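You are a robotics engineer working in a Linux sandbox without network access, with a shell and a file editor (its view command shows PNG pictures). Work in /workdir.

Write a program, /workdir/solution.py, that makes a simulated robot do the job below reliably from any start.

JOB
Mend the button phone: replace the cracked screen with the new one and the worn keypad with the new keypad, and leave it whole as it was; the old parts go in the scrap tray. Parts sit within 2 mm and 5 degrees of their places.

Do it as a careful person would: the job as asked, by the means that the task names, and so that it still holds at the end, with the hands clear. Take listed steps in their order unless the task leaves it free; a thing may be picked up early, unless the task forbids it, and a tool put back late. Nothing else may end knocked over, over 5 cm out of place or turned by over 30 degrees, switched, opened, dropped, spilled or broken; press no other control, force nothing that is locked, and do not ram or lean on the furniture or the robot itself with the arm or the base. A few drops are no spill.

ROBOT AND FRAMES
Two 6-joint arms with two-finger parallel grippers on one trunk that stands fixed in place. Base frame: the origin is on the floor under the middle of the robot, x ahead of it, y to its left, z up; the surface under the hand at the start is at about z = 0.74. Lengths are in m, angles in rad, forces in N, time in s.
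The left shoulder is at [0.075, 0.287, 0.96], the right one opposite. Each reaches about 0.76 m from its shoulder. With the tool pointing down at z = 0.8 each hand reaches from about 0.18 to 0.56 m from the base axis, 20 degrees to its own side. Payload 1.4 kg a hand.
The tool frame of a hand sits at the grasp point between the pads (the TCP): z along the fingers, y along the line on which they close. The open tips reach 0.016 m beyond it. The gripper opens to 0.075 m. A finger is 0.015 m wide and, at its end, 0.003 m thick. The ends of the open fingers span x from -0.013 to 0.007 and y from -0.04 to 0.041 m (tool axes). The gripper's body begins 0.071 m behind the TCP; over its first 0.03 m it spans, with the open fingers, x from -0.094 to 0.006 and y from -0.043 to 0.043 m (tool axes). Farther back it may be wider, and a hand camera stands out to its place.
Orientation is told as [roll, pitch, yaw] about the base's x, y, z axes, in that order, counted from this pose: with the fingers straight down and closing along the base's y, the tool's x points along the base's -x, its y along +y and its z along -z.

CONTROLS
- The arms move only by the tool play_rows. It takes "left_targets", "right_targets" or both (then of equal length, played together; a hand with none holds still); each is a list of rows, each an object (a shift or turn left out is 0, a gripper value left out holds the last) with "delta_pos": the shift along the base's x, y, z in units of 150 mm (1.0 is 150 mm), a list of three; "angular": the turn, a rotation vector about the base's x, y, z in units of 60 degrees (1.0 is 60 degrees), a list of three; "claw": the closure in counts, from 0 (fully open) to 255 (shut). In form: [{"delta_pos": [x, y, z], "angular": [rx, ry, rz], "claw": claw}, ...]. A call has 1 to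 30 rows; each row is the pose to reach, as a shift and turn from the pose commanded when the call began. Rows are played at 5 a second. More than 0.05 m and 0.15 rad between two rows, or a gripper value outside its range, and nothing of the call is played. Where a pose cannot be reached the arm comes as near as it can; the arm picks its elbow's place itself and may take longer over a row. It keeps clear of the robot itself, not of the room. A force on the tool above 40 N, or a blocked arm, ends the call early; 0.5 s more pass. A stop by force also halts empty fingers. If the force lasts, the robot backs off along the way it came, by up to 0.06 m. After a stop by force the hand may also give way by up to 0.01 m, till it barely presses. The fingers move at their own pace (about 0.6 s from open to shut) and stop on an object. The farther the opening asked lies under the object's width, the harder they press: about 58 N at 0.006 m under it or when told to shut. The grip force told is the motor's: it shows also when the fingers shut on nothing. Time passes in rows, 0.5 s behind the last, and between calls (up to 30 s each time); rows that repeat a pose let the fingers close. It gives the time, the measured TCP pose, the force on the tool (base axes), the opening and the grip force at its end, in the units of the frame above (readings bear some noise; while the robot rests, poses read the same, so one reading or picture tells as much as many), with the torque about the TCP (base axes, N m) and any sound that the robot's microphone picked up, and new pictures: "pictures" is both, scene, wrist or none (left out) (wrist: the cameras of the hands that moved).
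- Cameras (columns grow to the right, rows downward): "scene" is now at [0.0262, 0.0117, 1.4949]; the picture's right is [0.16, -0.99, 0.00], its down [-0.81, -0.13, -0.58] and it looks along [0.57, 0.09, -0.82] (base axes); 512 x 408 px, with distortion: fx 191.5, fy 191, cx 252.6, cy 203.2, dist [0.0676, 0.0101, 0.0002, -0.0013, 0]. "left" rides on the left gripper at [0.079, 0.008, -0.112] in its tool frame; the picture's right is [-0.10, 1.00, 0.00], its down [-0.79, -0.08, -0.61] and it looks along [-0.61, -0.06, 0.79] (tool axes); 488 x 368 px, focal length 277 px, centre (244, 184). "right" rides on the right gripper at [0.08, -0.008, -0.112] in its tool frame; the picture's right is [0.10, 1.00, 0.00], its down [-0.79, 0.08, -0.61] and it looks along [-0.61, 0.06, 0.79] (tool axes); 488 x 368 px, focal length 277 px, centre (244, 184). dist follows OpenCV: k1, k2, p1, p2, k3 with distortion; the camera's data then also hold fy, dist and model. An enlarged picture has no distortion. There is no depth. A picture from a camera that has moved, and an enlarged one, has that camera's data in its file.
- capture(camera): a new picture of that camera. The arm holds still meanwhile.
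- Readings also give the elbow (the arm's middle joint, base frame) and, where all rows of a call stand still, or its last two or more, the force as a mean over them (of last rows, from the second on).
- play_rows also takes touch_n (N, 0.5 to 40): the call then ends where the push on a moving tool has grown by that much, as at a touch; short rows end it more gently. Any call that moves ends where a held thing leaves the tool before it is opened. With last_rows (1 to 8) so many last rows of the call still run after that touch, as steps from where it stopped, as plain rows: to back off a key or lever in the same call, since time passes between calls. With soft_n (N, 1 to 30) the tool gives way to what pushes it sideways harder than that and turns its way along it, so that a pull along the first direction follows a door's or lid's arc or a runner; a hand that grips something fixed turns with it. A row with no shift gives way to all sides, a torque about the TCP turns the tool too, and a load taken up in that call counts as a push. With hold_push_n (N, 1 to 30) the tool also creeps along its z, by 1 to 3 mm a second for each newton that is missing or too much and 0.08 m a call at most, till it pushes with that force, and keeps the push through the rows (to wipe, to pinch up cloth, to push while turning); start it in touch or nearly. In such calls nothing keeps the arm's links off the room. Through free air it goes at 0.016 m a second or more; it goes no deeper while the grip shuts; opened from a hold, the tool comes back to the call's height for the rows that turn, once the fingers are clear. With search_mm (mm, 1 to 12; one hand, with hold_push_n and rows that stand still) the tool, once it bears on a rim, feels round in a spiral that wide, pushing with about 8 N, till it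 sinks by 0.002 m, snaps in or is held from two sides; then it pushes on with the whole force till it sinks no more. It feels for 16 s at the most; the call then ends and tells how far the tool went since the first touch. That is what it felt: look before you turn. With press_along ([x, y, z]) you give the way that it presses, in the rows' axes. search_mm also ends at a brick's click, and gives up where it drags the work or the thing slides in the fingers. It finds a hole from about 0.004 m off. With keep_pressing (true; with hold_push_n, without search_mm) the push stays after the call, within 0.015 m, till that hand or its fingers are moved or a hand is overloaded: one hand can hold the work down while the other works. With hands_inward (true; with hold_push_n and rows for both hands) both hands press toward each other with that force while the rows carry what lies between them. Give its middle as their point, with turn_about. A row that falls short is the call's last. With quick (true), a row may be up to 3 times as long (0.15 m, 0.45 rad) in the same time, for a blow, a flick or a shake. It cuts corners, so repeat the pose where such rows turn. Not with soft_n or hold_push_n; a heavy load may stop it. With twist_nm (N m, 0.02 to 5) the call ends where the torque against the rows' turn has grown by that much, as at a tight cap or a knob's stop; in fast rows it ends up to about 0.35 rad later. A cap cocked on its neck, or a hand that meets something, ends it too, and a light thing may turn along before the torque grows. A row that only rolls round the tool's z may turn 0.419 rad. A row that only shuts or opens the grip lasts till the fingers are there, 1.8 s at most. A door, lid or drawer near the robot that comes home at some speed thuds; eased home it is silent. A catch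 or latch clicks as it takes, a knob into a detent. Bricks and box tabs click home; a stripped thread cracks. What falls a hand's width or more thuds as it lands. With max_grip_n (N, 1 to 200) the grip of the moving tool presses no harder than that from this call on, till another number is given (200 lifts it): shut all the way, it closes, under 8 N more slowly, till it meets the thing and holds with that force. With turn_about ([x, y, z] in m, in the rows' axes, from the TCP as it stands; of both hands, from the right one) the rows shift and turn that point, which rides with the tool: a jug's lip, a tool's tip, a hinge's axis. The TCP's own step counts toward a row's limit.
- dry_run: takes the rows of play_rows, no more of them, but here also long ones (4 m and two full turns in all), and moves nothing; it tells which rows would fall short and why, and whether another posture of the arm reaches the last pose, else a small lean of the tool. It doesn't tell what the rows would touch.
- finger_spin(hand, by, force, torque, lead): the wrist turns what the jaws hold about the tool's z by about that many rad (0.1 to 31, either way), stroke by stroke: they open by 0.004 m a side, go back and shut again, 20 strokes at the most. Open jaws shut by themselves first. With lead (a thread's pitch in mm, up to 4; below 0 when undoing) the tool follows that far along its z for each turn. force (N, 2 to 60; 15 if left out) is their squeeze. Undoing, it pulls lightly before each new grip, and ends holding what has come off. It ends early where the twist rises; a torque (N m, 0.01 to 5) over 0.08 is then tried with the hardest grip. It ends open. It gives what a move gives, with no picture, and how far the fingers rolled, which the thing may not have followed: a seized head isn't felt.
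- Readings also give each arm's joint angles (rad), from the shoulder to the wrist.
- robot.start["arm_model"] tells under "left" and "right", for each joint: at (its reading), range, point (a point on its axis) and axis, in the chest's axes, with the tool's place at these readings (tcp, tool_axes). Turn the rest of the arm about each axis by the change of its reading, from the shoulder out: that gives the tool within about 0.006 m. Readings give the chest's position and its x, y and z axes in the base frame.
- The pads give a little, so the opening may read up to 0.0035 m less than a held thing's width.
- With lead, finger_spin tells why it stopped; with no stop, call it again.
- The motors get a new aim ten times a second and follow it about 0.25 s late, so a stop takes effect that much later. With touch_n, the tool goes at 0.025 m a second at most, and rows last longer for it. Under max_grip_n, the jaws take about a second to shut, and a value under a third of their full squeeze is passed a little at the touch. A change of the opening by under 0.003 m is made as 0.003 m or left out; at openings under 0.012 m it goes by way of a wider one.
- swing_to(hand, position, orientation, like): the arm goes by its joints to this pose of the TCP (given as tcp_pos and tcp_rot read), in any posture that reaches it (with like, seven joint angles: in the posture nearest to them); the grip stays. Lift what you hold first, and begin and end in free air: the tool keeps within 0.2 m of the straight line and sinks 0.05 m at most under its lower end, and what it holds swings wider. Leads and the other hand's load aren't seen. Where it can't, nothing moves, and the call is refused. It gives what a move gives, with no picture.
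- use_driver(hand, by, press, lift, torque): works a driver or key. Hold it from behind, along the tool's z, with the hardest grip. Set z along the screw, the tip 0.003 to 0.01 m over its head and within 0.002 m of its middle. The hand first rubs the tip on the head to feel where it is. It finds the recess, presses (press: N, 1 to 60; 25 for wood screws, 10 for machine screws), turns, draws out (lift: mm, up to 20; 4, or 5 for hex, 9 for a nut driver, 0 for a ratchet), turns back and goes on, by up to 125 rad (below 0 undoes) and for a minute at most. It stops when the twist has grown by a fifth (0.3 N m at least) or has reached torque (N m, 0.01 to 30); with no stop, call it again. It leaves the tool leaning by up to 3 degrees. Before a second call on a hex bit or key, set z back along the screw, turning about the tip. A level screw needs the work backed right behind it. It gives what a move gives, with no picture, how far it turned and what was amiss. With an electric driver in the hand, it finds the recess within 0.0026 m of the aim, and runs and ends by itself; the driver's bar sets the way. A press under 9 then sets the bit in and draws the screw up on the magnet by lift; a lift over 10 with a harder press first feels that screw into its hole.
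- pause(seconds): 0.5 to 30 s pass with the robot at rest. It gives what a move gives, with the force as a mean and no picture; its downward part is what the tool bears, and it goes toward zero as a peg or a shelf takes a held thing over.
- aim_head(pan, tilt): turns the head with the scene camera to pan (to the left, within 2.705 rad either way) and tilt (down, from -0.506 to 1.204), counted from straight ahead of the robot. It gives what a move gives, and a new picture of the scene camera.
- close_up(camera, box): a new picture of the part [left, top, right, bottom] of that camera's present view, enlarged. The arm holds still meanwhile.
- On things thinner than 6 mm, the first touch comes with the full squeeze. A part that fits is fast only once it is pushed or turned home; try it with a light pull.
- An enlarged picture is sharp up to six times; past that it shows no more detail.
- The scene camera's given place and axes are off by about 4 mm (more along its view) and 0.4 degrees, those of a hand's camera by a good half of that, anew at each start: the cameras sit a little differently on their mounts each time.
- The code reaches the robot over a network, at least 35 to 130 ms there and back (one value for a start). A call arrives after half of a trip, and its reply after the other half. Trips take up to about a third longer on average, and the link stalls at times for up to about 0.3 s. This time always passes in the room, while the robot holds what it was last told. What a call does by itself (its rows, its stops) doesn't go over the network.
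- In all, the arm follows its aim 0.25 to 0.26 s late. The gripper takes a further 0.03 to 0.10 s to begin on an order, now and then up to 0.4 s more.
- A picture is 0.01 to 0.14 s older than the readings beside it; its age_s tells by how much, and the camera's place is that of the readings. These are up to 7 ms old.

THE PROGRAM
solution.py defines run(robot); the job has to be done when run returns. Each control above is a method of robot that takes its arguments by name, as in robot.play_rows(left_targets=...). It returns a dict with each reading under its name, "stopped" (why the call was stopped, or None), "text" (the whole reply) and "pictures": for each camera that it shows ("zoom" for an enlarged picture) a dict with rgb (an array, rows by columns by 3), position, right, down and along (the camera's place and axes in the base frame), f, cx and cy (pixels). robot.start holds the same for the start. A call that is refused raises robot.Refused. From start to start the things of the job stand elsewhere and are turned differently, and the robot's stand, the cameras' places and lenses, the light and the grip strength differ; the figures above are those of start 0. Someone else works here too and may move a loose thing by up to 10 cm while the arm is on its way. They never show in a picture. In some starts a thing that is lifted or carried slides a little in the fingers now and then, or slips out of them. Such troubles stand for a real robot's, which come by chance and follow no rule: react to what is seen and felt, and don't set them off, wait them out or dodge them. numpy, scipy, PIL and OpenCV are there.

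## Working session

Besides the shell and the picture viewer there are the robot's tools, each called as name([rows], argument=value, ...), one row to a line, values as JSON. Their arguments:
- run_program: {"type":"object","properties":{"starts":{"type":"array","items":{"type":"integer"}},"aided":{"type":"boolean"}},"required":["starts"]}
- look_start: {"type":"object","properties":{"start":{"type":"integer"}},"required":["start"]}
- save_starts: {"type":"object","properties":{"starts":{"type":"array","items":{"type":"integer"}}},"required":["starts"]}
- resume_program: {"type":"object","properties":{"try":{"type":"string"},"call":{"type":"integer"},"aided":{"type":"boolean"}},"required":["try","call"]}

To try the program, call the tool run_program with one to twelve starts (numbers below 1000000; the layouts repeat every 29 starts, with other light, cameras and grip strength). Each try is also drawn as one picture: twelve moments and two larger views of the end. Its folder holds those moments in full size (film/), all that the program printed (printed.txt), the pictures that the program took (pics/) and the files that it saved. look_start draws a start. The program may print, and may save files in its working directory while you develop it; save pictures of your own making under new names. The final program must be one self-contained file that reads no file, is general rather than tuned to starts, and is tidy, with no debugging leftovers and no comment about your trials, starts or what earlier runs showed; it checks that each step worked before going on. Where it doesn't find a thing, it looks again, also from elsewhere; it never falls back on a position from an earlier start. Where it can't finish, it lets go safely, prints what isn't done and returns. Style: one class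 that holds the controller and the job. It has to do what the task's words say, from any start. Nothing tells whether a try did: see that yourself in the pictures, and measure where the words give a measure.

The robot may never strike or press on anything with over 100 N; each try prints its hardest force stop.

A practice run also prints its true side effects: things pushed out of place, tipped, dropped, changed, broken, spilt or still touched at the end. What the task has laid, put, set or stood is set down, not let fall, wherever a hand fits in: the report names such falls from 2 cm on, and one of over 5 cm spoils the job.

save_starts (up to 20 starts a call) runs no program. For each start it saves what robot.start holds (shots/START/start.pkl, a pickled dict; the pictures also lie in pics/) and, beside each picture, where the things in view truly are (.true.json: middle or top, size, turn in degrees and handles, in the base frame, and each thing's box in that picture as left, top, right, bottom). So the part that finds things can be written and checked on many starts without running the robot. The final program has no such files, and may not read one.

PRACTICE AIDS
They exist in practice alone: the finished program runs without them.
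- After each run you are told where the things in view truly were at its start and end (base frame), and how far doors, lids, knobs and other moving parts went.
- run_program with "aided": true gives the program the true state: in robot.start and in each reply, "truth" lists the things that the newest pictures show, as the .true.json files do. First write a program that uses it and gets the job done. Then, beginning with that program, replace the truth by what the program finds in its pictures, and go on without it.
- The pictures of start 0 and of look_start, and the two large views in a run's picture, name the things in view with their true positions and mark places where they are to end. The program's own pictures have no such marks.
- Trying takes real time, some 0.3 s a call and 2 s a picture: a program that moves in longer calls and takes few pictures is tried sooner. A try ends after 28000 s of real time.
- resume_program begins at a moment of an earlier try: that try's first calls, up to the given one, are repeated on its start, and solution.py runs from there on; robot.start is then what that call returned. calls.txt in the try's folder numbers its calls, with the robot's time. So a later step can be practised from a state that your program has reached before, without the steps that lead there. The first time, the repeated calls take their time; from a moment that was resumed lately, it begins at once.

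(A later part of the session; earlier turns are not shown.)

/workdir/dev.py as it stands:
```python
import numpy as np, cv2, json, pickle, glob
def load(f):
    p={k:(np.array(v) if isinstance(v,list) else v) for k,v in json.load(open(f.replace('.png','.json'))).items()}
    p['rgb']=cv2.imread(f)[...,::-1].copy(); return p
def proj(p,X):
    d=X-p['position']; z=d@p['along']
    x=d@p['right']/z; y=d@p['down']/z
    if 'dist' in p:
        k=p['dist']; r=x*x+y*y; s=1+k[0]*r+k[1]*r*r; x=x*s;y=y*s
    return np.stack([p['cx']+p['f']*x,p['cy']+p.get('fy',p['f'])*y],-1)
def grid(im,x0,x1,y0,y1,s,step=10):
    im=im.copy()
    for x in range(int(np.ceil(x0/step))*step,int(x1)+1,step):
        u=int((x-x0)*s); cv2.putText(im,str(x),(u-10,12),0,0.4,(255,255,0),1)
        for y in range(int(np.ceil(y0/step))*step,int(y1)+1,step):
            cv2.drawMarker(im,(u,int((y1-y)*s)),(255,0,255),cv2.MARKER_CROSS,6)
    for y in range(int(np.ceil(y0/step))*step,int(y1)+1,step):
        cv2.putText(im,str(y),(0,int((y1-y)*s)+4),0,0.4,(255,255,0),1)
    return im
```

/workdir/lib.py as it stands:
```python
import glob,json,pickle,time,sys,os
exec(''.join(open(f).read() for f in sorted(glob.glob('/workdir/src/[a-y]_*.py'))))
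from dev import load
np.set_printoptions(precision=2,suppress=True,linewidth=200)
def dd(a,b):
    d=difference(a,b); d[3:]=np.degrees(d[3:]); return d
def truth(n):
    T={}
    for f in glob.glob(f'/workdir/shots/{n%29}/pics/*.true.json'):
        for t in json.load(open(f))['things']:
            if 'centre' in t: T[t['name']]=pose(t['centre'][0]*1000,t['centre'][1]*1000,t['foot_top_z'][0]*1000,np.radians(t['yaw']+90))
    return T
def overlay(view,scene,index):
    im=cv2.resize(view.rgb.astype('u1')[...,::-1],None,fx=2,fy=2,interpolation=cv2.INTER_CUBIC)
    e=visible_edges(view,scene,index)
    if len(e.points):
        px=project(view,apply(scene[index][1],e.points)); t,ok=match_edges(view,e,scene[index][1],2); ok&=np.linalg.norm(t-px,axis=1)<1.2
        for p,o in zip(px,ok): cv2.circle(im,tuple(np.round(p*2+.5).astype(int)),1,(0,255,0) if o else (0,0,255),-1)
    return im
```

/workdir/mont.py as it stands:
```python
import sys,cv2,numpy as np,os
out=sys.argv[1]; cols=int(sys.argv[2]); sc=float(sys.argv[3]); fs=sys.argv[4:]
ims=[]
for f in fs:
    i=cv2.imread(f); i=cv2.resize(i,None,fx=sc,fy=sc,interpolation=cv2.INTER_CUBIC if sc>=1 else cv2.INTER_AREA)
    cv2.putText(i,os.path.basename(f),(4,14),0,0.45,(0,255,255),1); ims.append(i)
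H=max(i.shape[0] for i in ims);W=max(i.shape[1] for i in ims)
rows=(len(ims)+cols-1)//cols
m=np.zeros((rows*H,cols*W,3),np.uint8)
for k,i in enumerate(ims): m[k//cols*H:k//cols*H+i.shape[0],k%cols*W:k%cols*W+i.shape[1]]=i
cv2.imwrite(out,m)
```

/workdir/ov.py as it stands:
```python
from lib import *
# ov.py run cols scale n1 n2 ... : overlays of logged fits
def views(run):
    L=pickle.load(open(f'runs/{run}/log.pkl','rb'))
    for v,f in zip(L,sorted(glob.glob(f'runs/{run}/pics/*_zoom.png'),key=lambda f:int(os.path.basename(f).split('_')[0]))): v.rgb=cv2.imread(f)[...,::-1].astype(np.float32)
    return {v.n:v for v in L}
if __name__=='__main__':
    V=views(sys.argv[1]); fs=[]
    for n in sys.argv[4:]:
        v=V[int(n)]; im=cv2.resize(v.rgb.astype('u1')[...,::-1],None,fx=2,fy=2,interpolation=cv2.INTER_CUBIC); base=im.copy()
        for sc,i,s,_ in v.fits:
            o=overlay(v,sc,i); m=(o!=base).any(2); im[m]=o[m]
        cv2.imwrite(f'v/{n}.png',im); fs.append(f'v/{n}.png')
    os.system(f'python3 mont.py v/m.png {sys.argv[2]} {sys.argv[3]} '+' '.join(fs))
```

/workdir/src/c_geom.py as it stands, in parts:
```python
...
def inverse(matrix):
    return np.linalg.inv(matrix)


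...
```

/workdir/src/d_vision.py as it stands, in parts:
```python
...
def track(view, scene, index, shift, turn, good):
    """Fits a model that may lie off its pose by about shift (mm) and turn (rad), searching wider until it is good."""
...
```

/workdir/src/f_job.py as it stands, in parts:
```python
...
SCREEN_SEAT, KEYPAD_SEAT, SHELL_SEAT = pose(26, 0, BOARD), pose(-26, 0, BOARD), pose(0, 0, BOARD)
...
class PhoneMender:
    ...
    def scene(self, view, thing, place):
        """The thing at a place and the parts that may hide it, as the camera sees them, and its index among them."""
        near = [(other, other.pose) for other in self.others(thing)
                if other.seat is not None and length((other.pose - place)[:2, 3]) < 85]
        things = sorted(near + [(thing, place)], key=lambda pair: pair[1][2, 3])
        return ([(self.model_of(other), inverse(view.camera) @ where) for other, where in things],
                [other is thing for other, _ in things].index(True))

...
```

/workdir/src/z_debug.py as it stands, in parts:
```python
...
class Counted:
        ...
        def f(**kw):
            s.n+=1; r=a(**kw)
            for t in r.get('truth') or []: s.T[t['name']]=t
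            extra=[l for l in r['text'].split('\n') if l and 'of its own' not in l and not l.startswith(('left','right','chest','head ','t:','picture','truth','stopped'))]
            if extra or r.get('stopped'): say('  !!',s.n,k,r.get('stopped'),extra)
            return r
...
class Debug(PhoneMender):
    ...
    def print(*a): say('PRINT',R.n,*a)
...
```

```bash
cd /workdir && cat runs/024_start21/log.txt | cut -c1-170 | sed -n 1,200p
```

```text
  spot o5 phone True [1.7] [467.8  20.6 740.0   0.0   0.0   0.2] 
  spot o8 scrap tray True [1.73] [473.3 221.4 740.0   0.0   0.0 179.7] 
  spot o8 parts mat True [1.9] [ 429.7 -148.0  740.0    0.0    0.0  -13.8] 
  spot o8 new screen True [1.83] [ 469.6 -157.7  752.7    0.7    0.6  -13.7] 
  spot o8 new keypad True [1.64] [ 387.8 -137.5  752.9    0.4    0.2  -13.6] 
GRIP 8 front shell [467.8  20.6 766.0   0.0   0.0   0.2] left [0.0, 0.3, 0.0] z 3.6 open 18 cost 0.3 0s
  sight 11 phone 0.99 [ 1.0  0.2 -0.9  1.4  1.2 -5.3]
 calib left 0.76 [ 1.7 -0.1 -0.3 -0.1  0.0 -0.0] [-2.8 -1.1  0.2 -1.4 -1.2  5.3]
  sight 14 phone 0.97 [ 1.8  2.1 -0.5  0.6  0.1  0.4]
GRIP 14 front shell [467.8  20.6 766.0   0.0   0.0   0.2] left [0.0, 0.3, 0.0] z 3.6 open 18 cost 0.3 0s
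  settle [-0.9 -0.3  1.3  0.0  0.0  0.1] 0 [-0.9 -0.3  1.3  0.0  0.0  0.1]
  sight 16 phone 0.96 [ 0.0 -0.1 -0.2  0.1 -0.1  0.0]
  settle [-0.2 -0.4  3.6 -0.2  0.0  0.0] 4 [-0.3 -0.3 -0.0  0.1 -0.3 -0.0]
  sight 22 phone 0.93 [-0.6 -0.9  0.4 -0.0 -0.0 -0.1]
  !! 28 play_rows None ['heard: pop']
  sight 30 front shell 0.78 [ 0.8  0.2 -0.8  0.6 -0.3  0.4]
 picked 30 w 49.0 corner [-4.5 -0.1  2.1] [ -0.6 -17.1  -0.2]
  lower 4 [-1.3, -0.3, 6.6] z 737.7
  press 0.5 [0.3, -1.0, -0.5] [ 0.7  0.3  0.3 -0.0  0.0  0.1]
  spot 42 front shell True [1.68] [-0.5 -0.1  0.8 -0.2  0.1 -0.3] 
GRIP 42 cracked screen [493.8  20.7 766.0   0.0   0.0   0.2] left [0.0, 0.36, 0.0] z 3.4 open 18 cost 0.4 0s
  sight 46 phone 0.88 [ 1.0  1.4 -0.4  0.2  0.0  0.4]
GRIP 46 cracked screen [493.8  20.7 766.0   0.0   0.0   0.2] left [0.0, 0.36, 0.0] z 3.4 open 18 cost 0.4 0s
  settle [-1.2 -1.2  1.2 -0.1 -0.0 -0.0] 0 [-1.2 -1.2  1.2 -0.1 -0.0 -0.0]
  sight 48 phone 0.86 [-0.3 -0.5  0.0 -0.1  0.0  0.1]
  settle [-0.4 -0.6  2.5 -0.1 -0.1 -0.2] 4 [-0.7 -0.1 -0.2  0.2 -0.4 -0.1]
  sight 54 phone 0.88 [-0.6 -0.9  0.2  0.0  0.1 -0.2]
  sight 58 cracked screen 0.98 [-0.4  0.0  0.1  0.1  0.0 -0.0]
 picked 58 w 40.3 corner [-2.1 -0.0  0.2] [ -0.1 -21.5   0.2]
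  sight 62 cracked screen 0.96 [ 0.1 -0.0 -0.2 -0.1  0.1  0.0]
  sight 62 scrap tray 1.00 [ 0.3 -1.9 -3.5 -0.1 -0.1  0.3]
  lower 4 [-1.4, -0.8, 4.6] z 741.5
  press 0.5 [-0.1, -0.7, 0.9] [0.1 0.0 0.3 0.0 0.0 0.0]
  spot 73 cracked screen True [1.74] [-0.7 -9.2  1.0 -0.1 -0.2 -0.3] 
GRIP 73 worn keypad [441.8  20.5 766.0   0.0   0.0   0.2] left [0.0, 0.18, 0.0] z 2.3 open 18 cost 0.2 0s
  sight 77 phone 0.97 [-1.1 -1.8  0.9 -0.8  0.1 -0.6]
GRIP 77 worn keypad [441.8  20.5 766.0   0.0   0.0   0.2] left [0.0, 0.18, 0.0] z 2.3 open 18 cost 0.2 0s
  settle [ 1.2  1.4  0.1 -0.1 -0.1  0.2] 0 [ 1.2  1.4  0.1 -0.1 -0.1  0.2]
  sight 79 phone 0.97 [ 0.8  1.4 -0.0 -0.1 -0.1  0.1]
  settle [-0.2 -0.6  3.1  0.0 -0.0  0.0] 8 [-0.1  0.1 -0.6  0.1  0.1  0.1]
  sight 89 phone 0.95 [ 0.1 -0.2 -0.0  0.1  0.1  0.1]
  sight 93 worn keypad 0.78 [ 0.1 -0.0 -0.0 -0.4 -0.3 -0.6]
 picked 93 w 40.3 corner [-4.9 -0.0  2.3] [  0.4 -10.1   0.7]
  sight 97 worn keypad 0.79 [ 0.1 -0.1 -0.1 -0.0 -0.2  0.0]
  sight 97 scrap tray 0.89 [ 0.1 -8.1 -3.4 -0.4  0.2 -0.8]
  lower 4 [-1.5, 1.0, 4.0] z 741.4
  press 0.5 [-0.4, -0.9, 2.1] [ 0.0  0.0  0.4  0.1 -0.0 -0.0]
  spot 108 worn keypad False [1.08, 1.13, 0.66]  
  spot o113 scrap tray True [1.5] [-1.1  1.9  0.0  0.0  0.0 -0.2] 
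  spot o113 parts mat True [1.92] [ 0.0 -0.0  0.0  0.0  0.0  0.0] 
  spot o113 cracked screen True [1.61] [-1.0  2.3  2.0 -2.0  2.8 -0.4] 
  spot o113 new screen True [1.89] [ 0.0  0.0  0.0 -0.0  0.0  0.0] 
  spot o113 worn keypad True [1.09, 1.32, 0.66] [-1.3  1.5  4.3  1.3  0.7  0.2] 
  spot o113 new keypad True [1.66] [-0.0  0.0  0.0  0.0 -0.2  0.1] 
  spot o113 front shell True [1.85] [ 0.0 -1.1  2.4  0.7 -0.2 -0.1] 
GRIP 113 new screen [ 469.6 -157.7  752.7    0.6    0.6  -13.7] right [0.0, 0.48, 0.0] z 4.1 open 18 cost 0.5 0s
  sight 116 phone 0.97 [ 3.9  0.2  2.3 -2.0 -0.6  1.4]
 calib right 0.78 [ 0.3  0.3 -1.0 -0.1 -0.0  0.1] [-3.1 -2.1 -2.0  2.0  0.6 -1.4]
  spot 119 new screen True [1.89] [ 0.5 -3.1 -1.9 -1.3  0.5 -1.4] 
GRIP 119 new screen [ 470.1 -160.8  750.8   -0.7    1.0  -15.1] right [0.0, 0.48, 0.0] z 4.1 open 18 cost 0.5 0s
  settle [-2.4  1.0 -0.0  0.2  0.3  0.3] 1 [-1.7 -0.4  0.5 -0.1  0.0 -0.0]
  sight 122 new screen 1.00 [-0.2  2.1  0.1  0.1 -0.1  0.3]
  settle [-0.2 -0.8  1.4 -0.1  0.1  0.0] 5 [-0.6 -0.1  0.0  0.6  0.0 -0.0]
  sight 129 new screen 0.99 [ 0.0 -0.4 -0.3  0.0  0.1 -0.1]
  sight 133 new screen 0.98 [ 0.1 -0.1  0.2  0.0  0.0  0.2]
 picked 133 w 39.9 corner [-2.2  0.1  1.7] [  0.6 -27.5  -0.1]
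  sight 137 new screen 0.94 [-0.0 -0.0  0.0 -0.0  0.1 -0.0]
  sight 137 phone 1.00 [ 1.0  1.6  1.1 -0.2  0.0 -0.8]
  sight 139 new screen 0.97 [ 0.0  0.0 -0.0  0.0  0.0 -0.0]
  sight 139 phone 0.98 [ 0.2 -0.5 -0.2 -0.0  0.1 -0.2]
  settle [ 0.5 -0.4  2.4 -0.0 -0.2  0.0] 4 [ 0.5  0.6  0.8  0.2 -0.1 -0.1]
  settle [ 0.5  0.6  4.2  0.2 -0.1 -0.1] 8 [ 0.3 -1.4 -0.4  0.3 -0.1 -0.0]
  sight 152 new screen 0.98 [ 0.1  0.0 -0.0 -0.0  0.0 -0.0]
  sight 152 phone 0.97 [ 1.4 -1.2  0.2  0.1 -0.2 -0.2]
  settle [-0.9 -0.1 -0.8  0.1  0.1  0.1] 8 [ 0.8 -1.0  0.4 -0.3 -0.3 -0.2]
  sight 161 new screen 0.98 [-0.1 -0.0  0.1  0.0  0.0  0.0]
  sight 161 phone 0.98 [-0.5  0.6 -0.1  0.0  0.2  0.1]
  settle [ 1.0 -1.7  0.7 -0.3 -0.5 -0.3] 6 [-0.1  0.1 -0.3  0.1 -0.2  0.1]
  sight 168 new screen 0.97 [-0.2 -0.0  0.1 -0.0  0.2 -0.0]
  sight 168 phone 0.98 [-0.4  0.2 -0.2 -0.1  0.0  0.0]
  press 4 [-0.2, -0.1, 3.2] [-0.5 -0.5 -1.5 -0.0  0.1  0.1]
  sight 173 new screen 0.97 [ 0.5  0.1 -0.0 -0.1 -2.5  0.1]
  sight 173 phone 0.98 [-0.9  0.3 -0.6  0.1  0.2  0.1]
 MISFIT 173 insert new screen [1.9 1.4 2.8] [1.85, 0.22, 1.41, 0.25, -3.27, 0.11] [0.498, 0.02, 0.77] 3
  sight 175 new screen 0.96 [-0.3 -0.0  0.2 -0.1  0.0 -0.0]
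  sight 175 phone 0.98 [ 1.7 -1.3  0.7  0.1 -0.2 -0.1]
  sight 177 new screen 0.97 [-0.1 -0.0  0.1  0.0  0.0  0.0]
  sight 177 phone 0.98 [ 0.1 -0.5  0.2 -0.1  0.1 -0.0]
  settle [-1.4 -0.7 -0.3 -0.2  0.2 -0.1] 4 [-0.5 -0.6 -0.4 -0.7 -0.5 -0.2]
  settle [-0.5 -0.6  3.0 -0.7 -0.5 -0.2] 5 [-0.1  0.1 -0.5 -0.4 -0.9 -0.1]
  sight 187 new screen 0.93 [ 0.1  0.0 -0.1 -0.0  0.0  0.0]
  sight 187 phone 0.96 [-1.4  2.2 -0.0  0.0  0.0  0.2]
  settle [ 1.3 -2.1 -0.5 -0.5 -0.9 -0.3] 8 [-0.2  0.0  0.5  0.1 -0.4 -0.3]
  sight 196 new screen 0.93 [ 0.0  0.0 -0.0  0.0  0.1 -0.0]
  sight 196 phone 0.96 [ 0.1 -0.4 -0.2 -0.0 -0.1 -0.1]
  press 4 [-0.9, -1.0, 3.2] [-1.4  0.9 -0.8 -0.0  0.1  0.2]
  sight 201 new screen 0.92 [ 0.2  0.0 -0.0 -0.1  0.9  0.1]
  sight 201 phone 0.93 [-1.0  0.5 -0.6 -0.1  0.1  0.1]
 MISFIT 201 insert new screen [0.3 0.0 0.2] [-0.03, -0.07, 0.02, 0.19, 0.27, 0.33] [0.496, 0.02, 0.769] 0
  press 0.5 [-0.6, -1.1, -0.1] [ 0.7 -0.3  0.7  0.0  0.0  0.0]
  sight 205 phone 0.91 [ 1.6 -1.1  1.3  0.1 -0.2 -0.0]
  sight 205 new screen 0.97 [-0.9  0.2 -0.7 -0.1 -0.1 -0.1]
 MISFIT 205 install new screen [ 0.4 -0.0  0.1] [-0.24, -0.17, -0.01, 0.11, 0.2, 0.24] [0.496, 0.02, 0.769] 0
GRIP 205 new keypad [ 387.8 -137.5  753.0    0.4   -0.1  -13.5] right [0.0, 0.3, 0.0] z 3.0 open 18 cost 0.3 0s
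  spot 209 new keypad True [1.43, 1.32, 1.02] [-1.2 -2.8 -3.5 -1.0 -0.4 -0.3] 
GRIP 209 new keypad [ 386.6 -140.3  749.4   -0.5   -0.6  -13.8] right [0.0, 0.3, 0.0] z 3.0 open 18 cost 0.3 0s
  settle [-0.8  0.9  1.0 -0.0  0.1  0.3] 0 [-0.8  0.9  1.0 -0.0  0.1  0.3]
  sight 211 new keypad 0.79 [-0.1  1.6 -0.7  0.1  1.1  0.5]
  settle [-3.3 -1.9 -1.0 -0.4  0.7  0.0] 1 [ 0.1 -0.1  0.4 -0.1  0.2 -0.0]
  sight 214 new keypad 0.79 [ 1.0 -1.1  0.2  0.1  0.1 -0.2]
  sight 218 new keypad 0.83 [-0.3 -0.0  0.5 -0.1 -0.1  0.6]
 picked 218 w 40.3 corner [-3.8  0.1  1.4] [  0.2 -17.2  -0.3]
  sight 222 new keypad 0.78 [-0.4 -0.0  0.3  0.0 -0.0 -0.1]
  sight 222 phone 0.94 [-1.1  1.2 -1.0  0.2  0.1  0.6]
  sight 224 new keypad 0.77 [ 0.1  0.0 -0.1  0.0 -0.0  0.1]
  sight 224 phone 0.90 [-0.0 -0.1 -0.3  0.1  0.1 -0.0]
  settle [-0.1  0.1  2.1 -0.1 -0.0  0.0] 1 [ 0.1 -0.8 -0.6 -0.1 -0.0  0.1]
  settle [ 0.1 -0.8  2.8 -0.1 -0.0  0.1] 8 [-0.5  0.0  0.7  0.1 -0.2  0.2]
  sight 234 new keypad 0.80 [-0.3 -0.0  0.2 -0.1  0.3 -0.1]
  sight 234 phone 0.90 [ 0.3 -0.2 -0.1 -0.1 -0.1 -0.1]
  settle [-0.9  0.1  1.0 -0.0  0.2  0.2] 2 [-0.2 -0.2  0.3 -0.0 -0.0  0.0]
  sight 237 new keypad 0.80 [ 0.1  0.0 -0.1  0.0 -0.0  0.0]
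  sight 237 phone 0.89 [ 0.4  0.1  0.6  0.1 -0.0 -0.1]
  press 4 [-0.2, -0.1, 3.9] [-0.3 -0.3 -0.5  0.0  0.1  0.1]
  sight 242 new keypad 0.74 [ 0.0 -0.0  0.1 -0.0 -0.3 -0.0]
  sight 242 phone 0.87 [-0.1 -0.7 -1.0 -0.1  0.1 -0.0]
 MISFIT 242 insert new keypad [0.2 0.6 0.9] [-0.12, -0.14, 0.61, 0.07, -0.55, -0.05] [0.444, 0.02, 0.771] 0
  press 0.5 [-0.3, 0.4, -0.2] [ 0.1  0.3  0.5  0.1  0.1 -0.1]
  sight 246 phone 0.87 [ 0.7 -0.5  1.4 -0.0 -0.1 -0.2]
  sight 246 new keypad 0.83 [-0.6 -0.2 -0.6 -0.2  0.5  0.2]
 MISFIT 246 install new keypad [0.7 0.5 0.5] [-0.68, 0.03, 0.52, -0.05, 0.03, 0.04] [0.444, 0.02, 0.77] 0
GRIP 246 front shell [332.9 109.0 741.2   0.6  -0.1  -0.0] left [0.0, 0.3, 0.0] z 3.6 open 18 cost 0.3 0s
  spot 251 front shell True [1.66] [-0.6  0.8 -3.2 -0.0  0.2 -0.0] 
GRIP 251 front shell [332.3 109.9 738.0   0.5   0.0  -0.0] left [0.0, 0.3, 0.0] z 6.2 open 18 cost 0.7 0s
  settle [-0.4  0.6  1.2  0.1  0.2 -0.1] 0 [-0.4  0.6  1.2  0.1  0.2 -0.1]
  sight 253 front shell 0.95 [ 0.0 -0.0 -0.3  0.2  0.0  0.1]
  settle [-0.2  0.5  1.5  0.2  0.1 -0.0] 3 [-0.5 -0.2 -0.4 -0.3 -0.3  0.0]
  sight 258 front shell 0.92 [-0.3 -0.8  0.3  0.0 -0.1 -0.1]
  sight 265 front shell 0.98 [-0.0  0.0 -0.0 -0.0 -0.1 -0.0]
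 picked 265 w 49.0 corner [-4.2  0.0  3.2] [ -0.3 -17.4   0.0]
  sight 269 front shell 0.81 [ 0.6  0.2 -0.6  0.3 -0.2  0.4]
  sight 269 phone 0.91 [ 0.5  0.9 -0.9  0.5 -0.1  0.1]
  sight 271 front shell 0.87 [ 0.1 -0.1 -0.2 -0.0 -0.1 -0.2]
  sight 271 phone 0.90 [-0.1 -0.1 -0.1  0.1  0.0  0.0]
  sight 273 front shell 0.84 [ 0.5 -0.0 -0.3 -0.1 -0.2 -0.2]
  sight 273 phone 0.93 [ 0.3  0.2 -0.0 -0.0 -0.0 -0.1]
  settle [ 0.4 -0.9  1.7 -0.3 -0.5 -0.1] 3 [-0.7  0.2 -0.1  0.1 -0.5 -0.1]
  settle [-0.7  0.2  5.9  0.1 -0.5 -0.1] 8 [ 0.2 -0.3 -0.0 -0.1 -1.0 -0.1]
  sight 285 front shell 0.75 [-1.1  0.2  0.6 -0.1  0.0  0.0]
  sight 285 phone 0.72 [-0.5 -0.8  0.1  0.1 -0.0  0.0]
  settle [-0.4  0.8  0.5 -0.4 -1.0 -0.1] 4 [-0.1 -0.2  0.3 -0.8 -1.1 -0.1]
  sight 290 front shell 0.80 [-0.2 -0.3  0.1 -0.3  0.0 -0.2]
  sight 290 phone 0.73 [-0.6  0.0 -0.3 -0.0  0.7 -0.2]
  press 4 [-1.1, 0.1, 2.0] [-0.2  0.4 -0.3  0.1  0.1  0.0]
  sight 295 front shell 0.75 [ 0.4  0.1 -0.2  0.3  1.1  0.1]
  sight 295 phone 0.82 [ 0.0  0.5 -0.4  0.1 -0.6  0.1]
 MISFIT 295 insert front shell [0.7 0.9 1.7] [0.39, 0.12, 0.86, -0.83, -0.45, -0.31] [0.47, 0.02, 0.771] 1
  press 9 [-0.4, 1.3, 8.3] [-0.7  0.5 -0.9  0.1  0.2  0.1]
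  press 14 [0.0, -0.5, 14.4] [-0.7 -0.6 -1.0  0.1  0.1 -0.1]
  !! 298 play_rows None ['heard: snap']
  press 19 [-2.1, 0.2, 18.4] [-1.0 -0.0 -1.7  0.2  0.2 -0.1]
  press 14 [-0.7, 1.3, 14.2] [ 0.6 -0.8  0.7  0.1  0.1 -0.2]
  press 9 [-0.8, 0.7, 8.7] [ 0.7  0.3  0.8 -0.1 -0.1  0.1]
  press 4 [-0.9, 1.0, 5.1] [ 0.9 -0.4  0.7 -0.0 -0.1  0.0]
  sight 304 phone 0.75 [ 0.5 -1.3  1.3 -0.2 -0.2  0.1]
  sight 304 front shell 0.71 [-1.2  0.5  1.7 -0.1  0.6 -0.4]
 MISFIT 304 install front shell [1.9 1.1 1.8] [-1.07, -0.31, 1.14, -0.61, 0.41, -0.86] [0.47, 0.02, 0.77] 0
PRINT 304 Mishap: the front shell does not sit in its place
  spot o309 scrap tray True [1.47] [ 0.0  0.1  0.0  0.0  0.0 -0.0] 
  spot o309 parts mat True [1.92] [ 0.0 -0.0  0.0  0.0  0.0 -0.0] 
  spot o309 cracked screen True [1.63] [-0.0  0.0  0.0 -0.0 -0.0 -0.0] 
  spot o309 worn keypad True [1.05, 1.28, 0.62] [-0.0  0.0  0.0  0.2  0.1  0.0] 
  spot o309 front shell True [1.38, 1.39] [-5.1 -0.1  8.9 -4.1 -0.5 -1.1] 
GRIP 309 front shell [461.7  20.2 776.1  -4.7  -0.1  -1.8] left [0.0, 0.3, 0.0] z 3.6 open 18 cost 0.3 0s
  sight 312 phone 0.72 [-0.5 -0.6 -1.1  0.0 -0.4 -0.1]
  spot 313 front shell True [1.09, 0.88] [ 3.4  1.3 -7.2  5.1  1.1  2.3] 
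GRIP 313 front shell [465.1  21.5 768.8   0.4   1.0   0.5] left [0.0, 0.3, 0.0] z 3.6 open 18 cost 0.3 0s
  settle [-1.2  0.9  0.8 -0.2  0.0 -0.2] 0 [-1.2  0.9  0.8 -0.2  0.0 -0.2]
  sight 315 front shell 0.71 [ 1.8 -0.6 -1.4 -0.3 -0.1 -0.7]
  settle [-2.1  2.2  0.0  0.3  0.6  0.1] 2 [ 0.7 -0.3 -0.3 -0.1 -0.2 -0.0]
  sight 319 front shell 0.70 [ 0.9  1.0  0.3  0.0 -0.2  0.4]
  !! 332 play_rows None ['heard: pop']
  sight 334 front shell 0.71 [ 1.3  0.1 -1.3 -0.1 -0.9  0.4]
 picked 334 w 49.0 corner [-5.9 -0.0  4.0] [  0.1 -16.0  -0.9]
  sight 337 front shell 0.76 [ 0.1  0.1 -0.2  0.0 -0.1 -0.2]
  sight 337 phone 0.87 [-0.9  0.1  0.7 -0.2  0.5 -0.1]
  sight 339 front shell 0.81 [ 0.4 -0.1 -0.4 -0.3 -0.2 -0.1]
  sight 339 phone 0.93 [ 0.7  1.0 -0.1  0.1  0.0  0.0]
  sight 341 front shell 0.77 [-0.1 -0.3  0.1 -0.3  0.2 -0.4]
  sight 341 phone 0.85 [ 0.4 -0.0  0.2 -0.0  0.0  0.0]
  settle [-0.8  0.2  0.3 -0.2  0.0 -0.6] 0 [-0.8  0.2  0.3 -0.2  0.0 -0.6]
  settle [-0.8  0.2  6.3 -0.2  0.0 -0.6] 8 [-0.5  0.2  0.5 -0.5 -0.4 -0.1]
  sight 350 front shell 0.74 [ 0.0 -0.0  0.0  0.1  0.0 -0.1]
  sight 350 phone 0.79 [-0.0  0.2 -0.2  0.1  0.0 -0.0]
  press 4 [0.7, 0.1, 2.8] [-0.7 -0.0 -0.3 -0.0 -0.1  0.0]
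  sight 355 front shell 0.69 [-2.9  0.5  2.0  0.6  0.4  0.6]
  sight 355 phone 0.76 [-0.4 -0.2 -0.2  0.0 -0.2  0.1]
 MISFIT 355 insert front shell [2.7 2.6 3.3] [-2.41, 0.43, 2.61, -0.2, -0.61, 0.38] [0.47, 0.02, 0.771] 1
  sight 357 front shell 0.83 [ 2.9 -0.4 -2.1 -0.7 -0.4 -0.4]
  sight 357 phone 0.86 [ 0.9  1.0  0.1 -0.1  0.2  0.0]
```

```bash
cd /workdir && python3 ov.py 024_start21 2 0.8 304 355 && sed -n 45,75p runs/024_start21/trace.txt
```

```text
61 l travel [509.2 220.8 785.1] lag [ -4 -15   2  -3  -8 -10] [0.9, -0.9, -1.5] w40.3 16.0
63 l move [509.2 218.9 785.4] lag [  2 -15   0  -6  -1  -4] [-0.9, 0.0, -0.8] w40.3 16.6
64 l travel [509.1 218.6 785.5] lag [  1 -15  -1  -6  -1  -3] [-0.3, -0.5, -1.5] w40.3 16.0
65 l move [509.8 219.3 754.8] lag [ 0 11  2 -6  1 -1] [-0.5, 0.3, 0.0] w40.3 16.2
66 l lower [510.8 219.2 751.6] lag [ 1 12  4 -5  2  0] [0.7, -0.2, 0.4] w40.3 16.7
67 l lower [510.4 219.0 747.6] lag [ 0 13  3 -6  1 -1] [-0.4, 0.3, 0.3] w40.3 16.5
68 l lower [510.7 219.4 744.4] lag [ 1 14  4 -8  1 -2] [-0.4, 0.1, 1.0] w40.3 16.4
69 l lower [510.7 218.9 744.2] lag [  1  22   7 -19   3  -2] [-1.4, -0.8, 4.6] w40.3 15.9
70 l press [510.8 218.9 744.5] lag [0 3 2 1 0 0] [-0.1, -0.7, 0.9] w40.3 16.2
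71 l release [511.2 219.0 744.6] lag [ 0  3  3  2 -2  2] [-0.7, 0.2, 0.3] w58.1 0.0
72 l move [508.9 218.6 758.8] lag [ -3 -18  -4   0  -4  -2] [2.0, -0.5, -1.2] w58.1 0.0
74 l move [507.2 219.3 781.6] lag [  1 -16  -7   3   2   2] [0.8, 0.1, 0.3] w58.1 0.0
75 l move [442.1  21.6 791.9] lag [  5  15 -14   7   4   6] [-2.1, 1.5, -0.3] w74.9 0.1
76 l travel [442.8  21.2 792.6] lag [  5  15 -12   7   4   7] [-1.6, 1.6, -0.5] w74.9 0.1
78 l move [443.9  21.9 779.4] lag [ 4 11 -2  5 -2 -1] [2.3, -2.0, -1.2] w60.2 0.2
80 l move [442.5  19.9 771.4] lag [-1 12  8 -8 -1 -3] [0.2, 0.4, 1.0] w60.2 0.0
81 l nudge [442.6  20.5 767.6] lag [ 1 -2  5 -3  3 -3] [0.3, 0.1, 0.8] w60.2 0.0
82 l nudge [442.7  20.7 768.8] lag [ 1  0  1 -3  4 -3] [-1.4, 0.6, 0.2] w60.2 0.1
83 l nudge [442.8  20.8 768.8] lag [ 0  0  4 -6  4 -5] [-0.9, -0.7, 0.8] w60.2 0.0
84 l nudge [442.7  20.6 768.8] lag [-1 -1  7 -9 -4 -3] [0.0, 0.5, 0.5] w60.2 0.0
85 l nudge [443.5  18.7 768.2] lag [-1 -1  8 -3 -1  4] [-0.6, -0.6, -0.3] w60.2 0.0
86 l nudge [441.7  21.3 767.3] lag [ 2 -1  5 -2  6  5] [1.3, -0.5, -0.5] w60.2 0.1
87 l nudge [442.6  20.7 767.7] lag [-1 -1 -1 -2  4  4] [-0.4, 0.5, 0.8] w60.2 0.0
88 l nudge [442.6  20.6 767.7] lag [ 0  0 -3  2  3  3] [-1.2, 1.3, 0.3] w60.2 0.1
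90 l shut [443.1  20.9 769.1] lag [ 1  2 -1  0  3  0] [-1.1, 1.7, 0.3] w40.3 16.2
91 l shut [443.1  20.7 769.3] lag [ 0  1  0 -1  3  2] [0.1, -0.8, 1.0] w40.3 16.9
92 l move [441.6  22.2 777.1] lag [  1 -19  -8   5   1   0] [0.7, -0.5, -1.0] w40.3 16.0
94 l move [440.9  22.3 785.6] lag [  0 -18  -1   1   1   0] [1.1, -0.3, -0.6] w40.3 16.1
95 l move [440.1 219.5 787.2] lag [ -1 -12   2   0  -1  -5] [0.6, -0.1, -0.1] w40.3 16.7
96 l travel [440.1 219.3 787.3] lag [ -3 -13   3  -2  -3  -4] [-0.7, -0.4, 0.3] w40.3 16.1
98 l move [440.3 212.5 788.0] lag [ 5 10 -6  2  0 -2] [-0.5, 0.8, 0.9] w40.3 16.2
```

View /workdir/v/m.png

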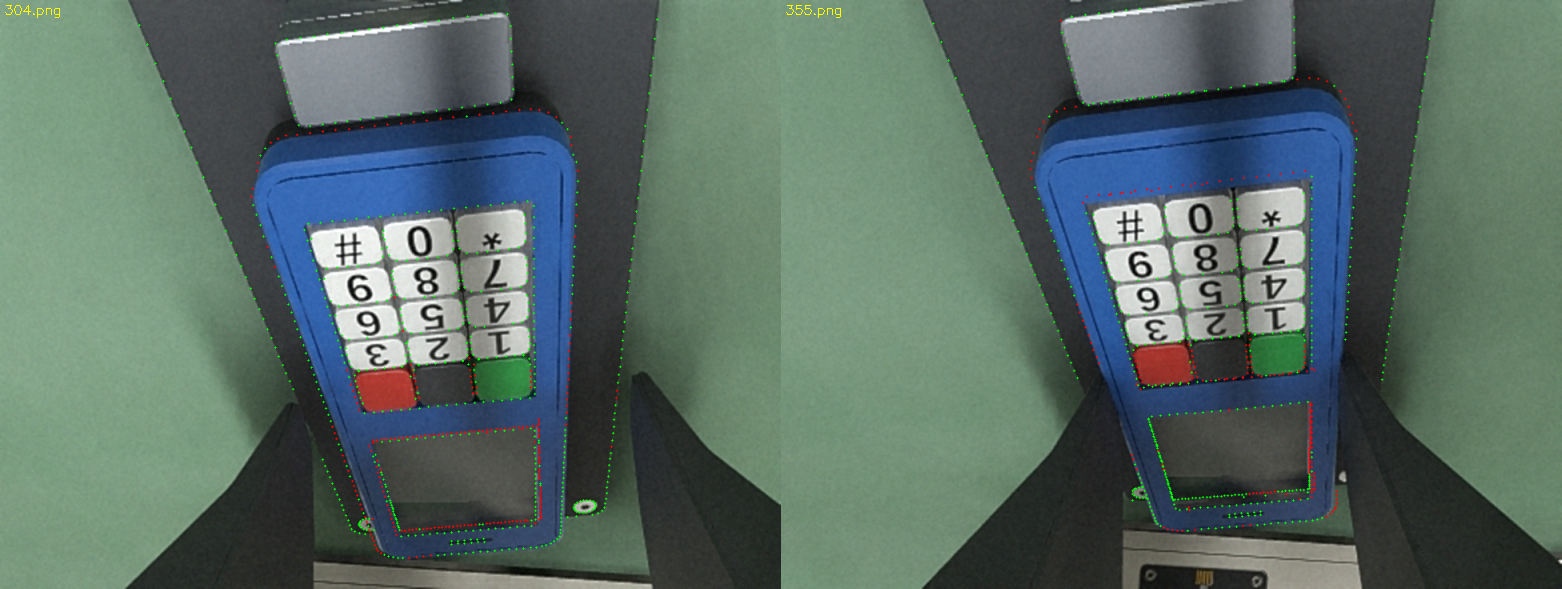

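```bash
cd /workdir && cat > t10.py <<'EOF'
from ov import *
import lib
old=lib.visible_edges
def new(view, scene, index):
    e=old(view,scene,index)
    if abs(scene[index][0][0].long-117.85)<0.01 and len(e.points):
        c=e.change-e.change.mean(axis=1,keepdims=True)
        if MODE==1: e.change=c/np.linalg.norm(c,axis=1,keepdims=True)
        if MODE==2: e.change=np.where(e.owners[:,None]<2,1,-1)*np.array([0.707,0,-0.707])
    return e
lib.visible_edges=new
for run in sorted(os.path.basename(r) for r in glob.glob('runs/019_*')+glob.glob('runs/02*')):
    try: V=views(run)
    except Exception as e: continue
    for n,v in V.items():
        F=[(sc,i,s,p) for sc,i,s,p in v.fits if p is not None]
        sh=[f for f in F if abs(f[0][f[1]][0][0].long-117.85)<0.01]; ph=[f for f in F if abs(f[0][f[1]][0][0].long-175.2)<0.01]
        if not(sh and ph): continue
        P=ph[0][0][ph[0][1]][1]; sc,i,s,p=sh[0]
        if (inverse(P)@sc[i][1])[2,3]>29.5: continue
        o=[]
        for MODE in(0,1,2):
            sc2=list(sc); sc2[i]=(sc[i][0],p)
            q,s=lib.track(v,sc2,i,2.5,0.05,0.72); o.append('%.2f %s'%(s,np.round(dd(inverse(P)@q,SHELL_SEAT),1)))
        t=v.truth.get('front shell',{})
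        print(run[:3],run[9:],n,*o,t.get('centre',[0]*3)[2],t.get('tilt'))
EOF
python3 t10.py
```

```text
024 21 295 0.75 [ 0.4  0.1  0.9 -0.8 -0.5 -0.3] 0.96 [-0.2  0.1  1.4 -1.  -0.1 -0.2] 0.96 [-0.2  0.1  1.4 -1.1 -0.  -0.2] 0.771 1
024 21 304 0.71 [-1.1 -0.3  1.2 -0.6  0.4 -0.9] 0.99 [-0.1  0.1  0.2 -0.3  0.1 -0.3] 0.99 [-0.1  0.1  0.2 -0.2  0.1 -0.3] 0.77 0
024 21 355 0.69 [-2.4  0.4  2.6 -0.2 -0.6  0.4] 0.97 [-0.4  0.   1.4 -0.8 -0.5  0. ] 0.97 [-0.4  0.   1.4 -0.9 -0.5  0. ] 0.771 1
024 21 388 0.77 [ 0.6  0.3  1.6  0.3 -0.2 -0.1] 0.97 [ 0.2  0.1  1.9 -0.5  0.  -0.3] 0.97 [ 0.2  0.1  2.  -0.5  0.  -0.3] 0.772 0
024 21 399 0.77 [-0.9  0.4  2.   0.1  0.1  0. ] 0.96 [-0.2  0.2  1.3 -0.4 -0.2 -0. ] 0.96 [-0.2  0.2  1.3 -0.5 -0.1 -0. ] 0.771 0
024 21 408 0.70 [ 0.8 -0.  -0.7 -0.2 -0.4 -0.1] 0.98 [-0.1  0.1  0.2 -0.2  0.   0.1] 0.97 [-0.1  0.1  0.2 -0.2  0.   0.1] 0.77 0
024 22 341 0.77 [-0.2  0.1  1.4  0.4 -0.7 -0.3] 0.96 [-0.3 -0.   1.4  0.4 -0.7 -0.5] 0.97 [-0.3 -0.   1.4  0.4 -0.7 -0.5] 0.771 1
024 22 350 0.71 [-0.5  0.1  0.6 -0.1  0.5 -0.3] 0.94 [-0.1  0.1  0.1 -0.   0.2 -0.3] 0.94 [-0.1  0.2  0.1  0.   0.2 -0.3] 0.77 0
024 23 328 0.75 [ 1.1  0.1  0.   0.4 -0.3  0.5] 0.88 [-0.5  0.2  0.9 -0.5  0.5  0.2] 0.87 [-0.5  0.2  0.9 -0.5  0.5  0.2] 0.771 1
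024 23 337 0.70 [ 1.6 -0.1 -1.1  0.3 -0.6 -0. ] 0.97 [-0.1  0.1  0.   0.  -0.  -0.1] 0.97 [-0.1  0.1  0.   0.  -0.  -0.1] 0.77 0
```

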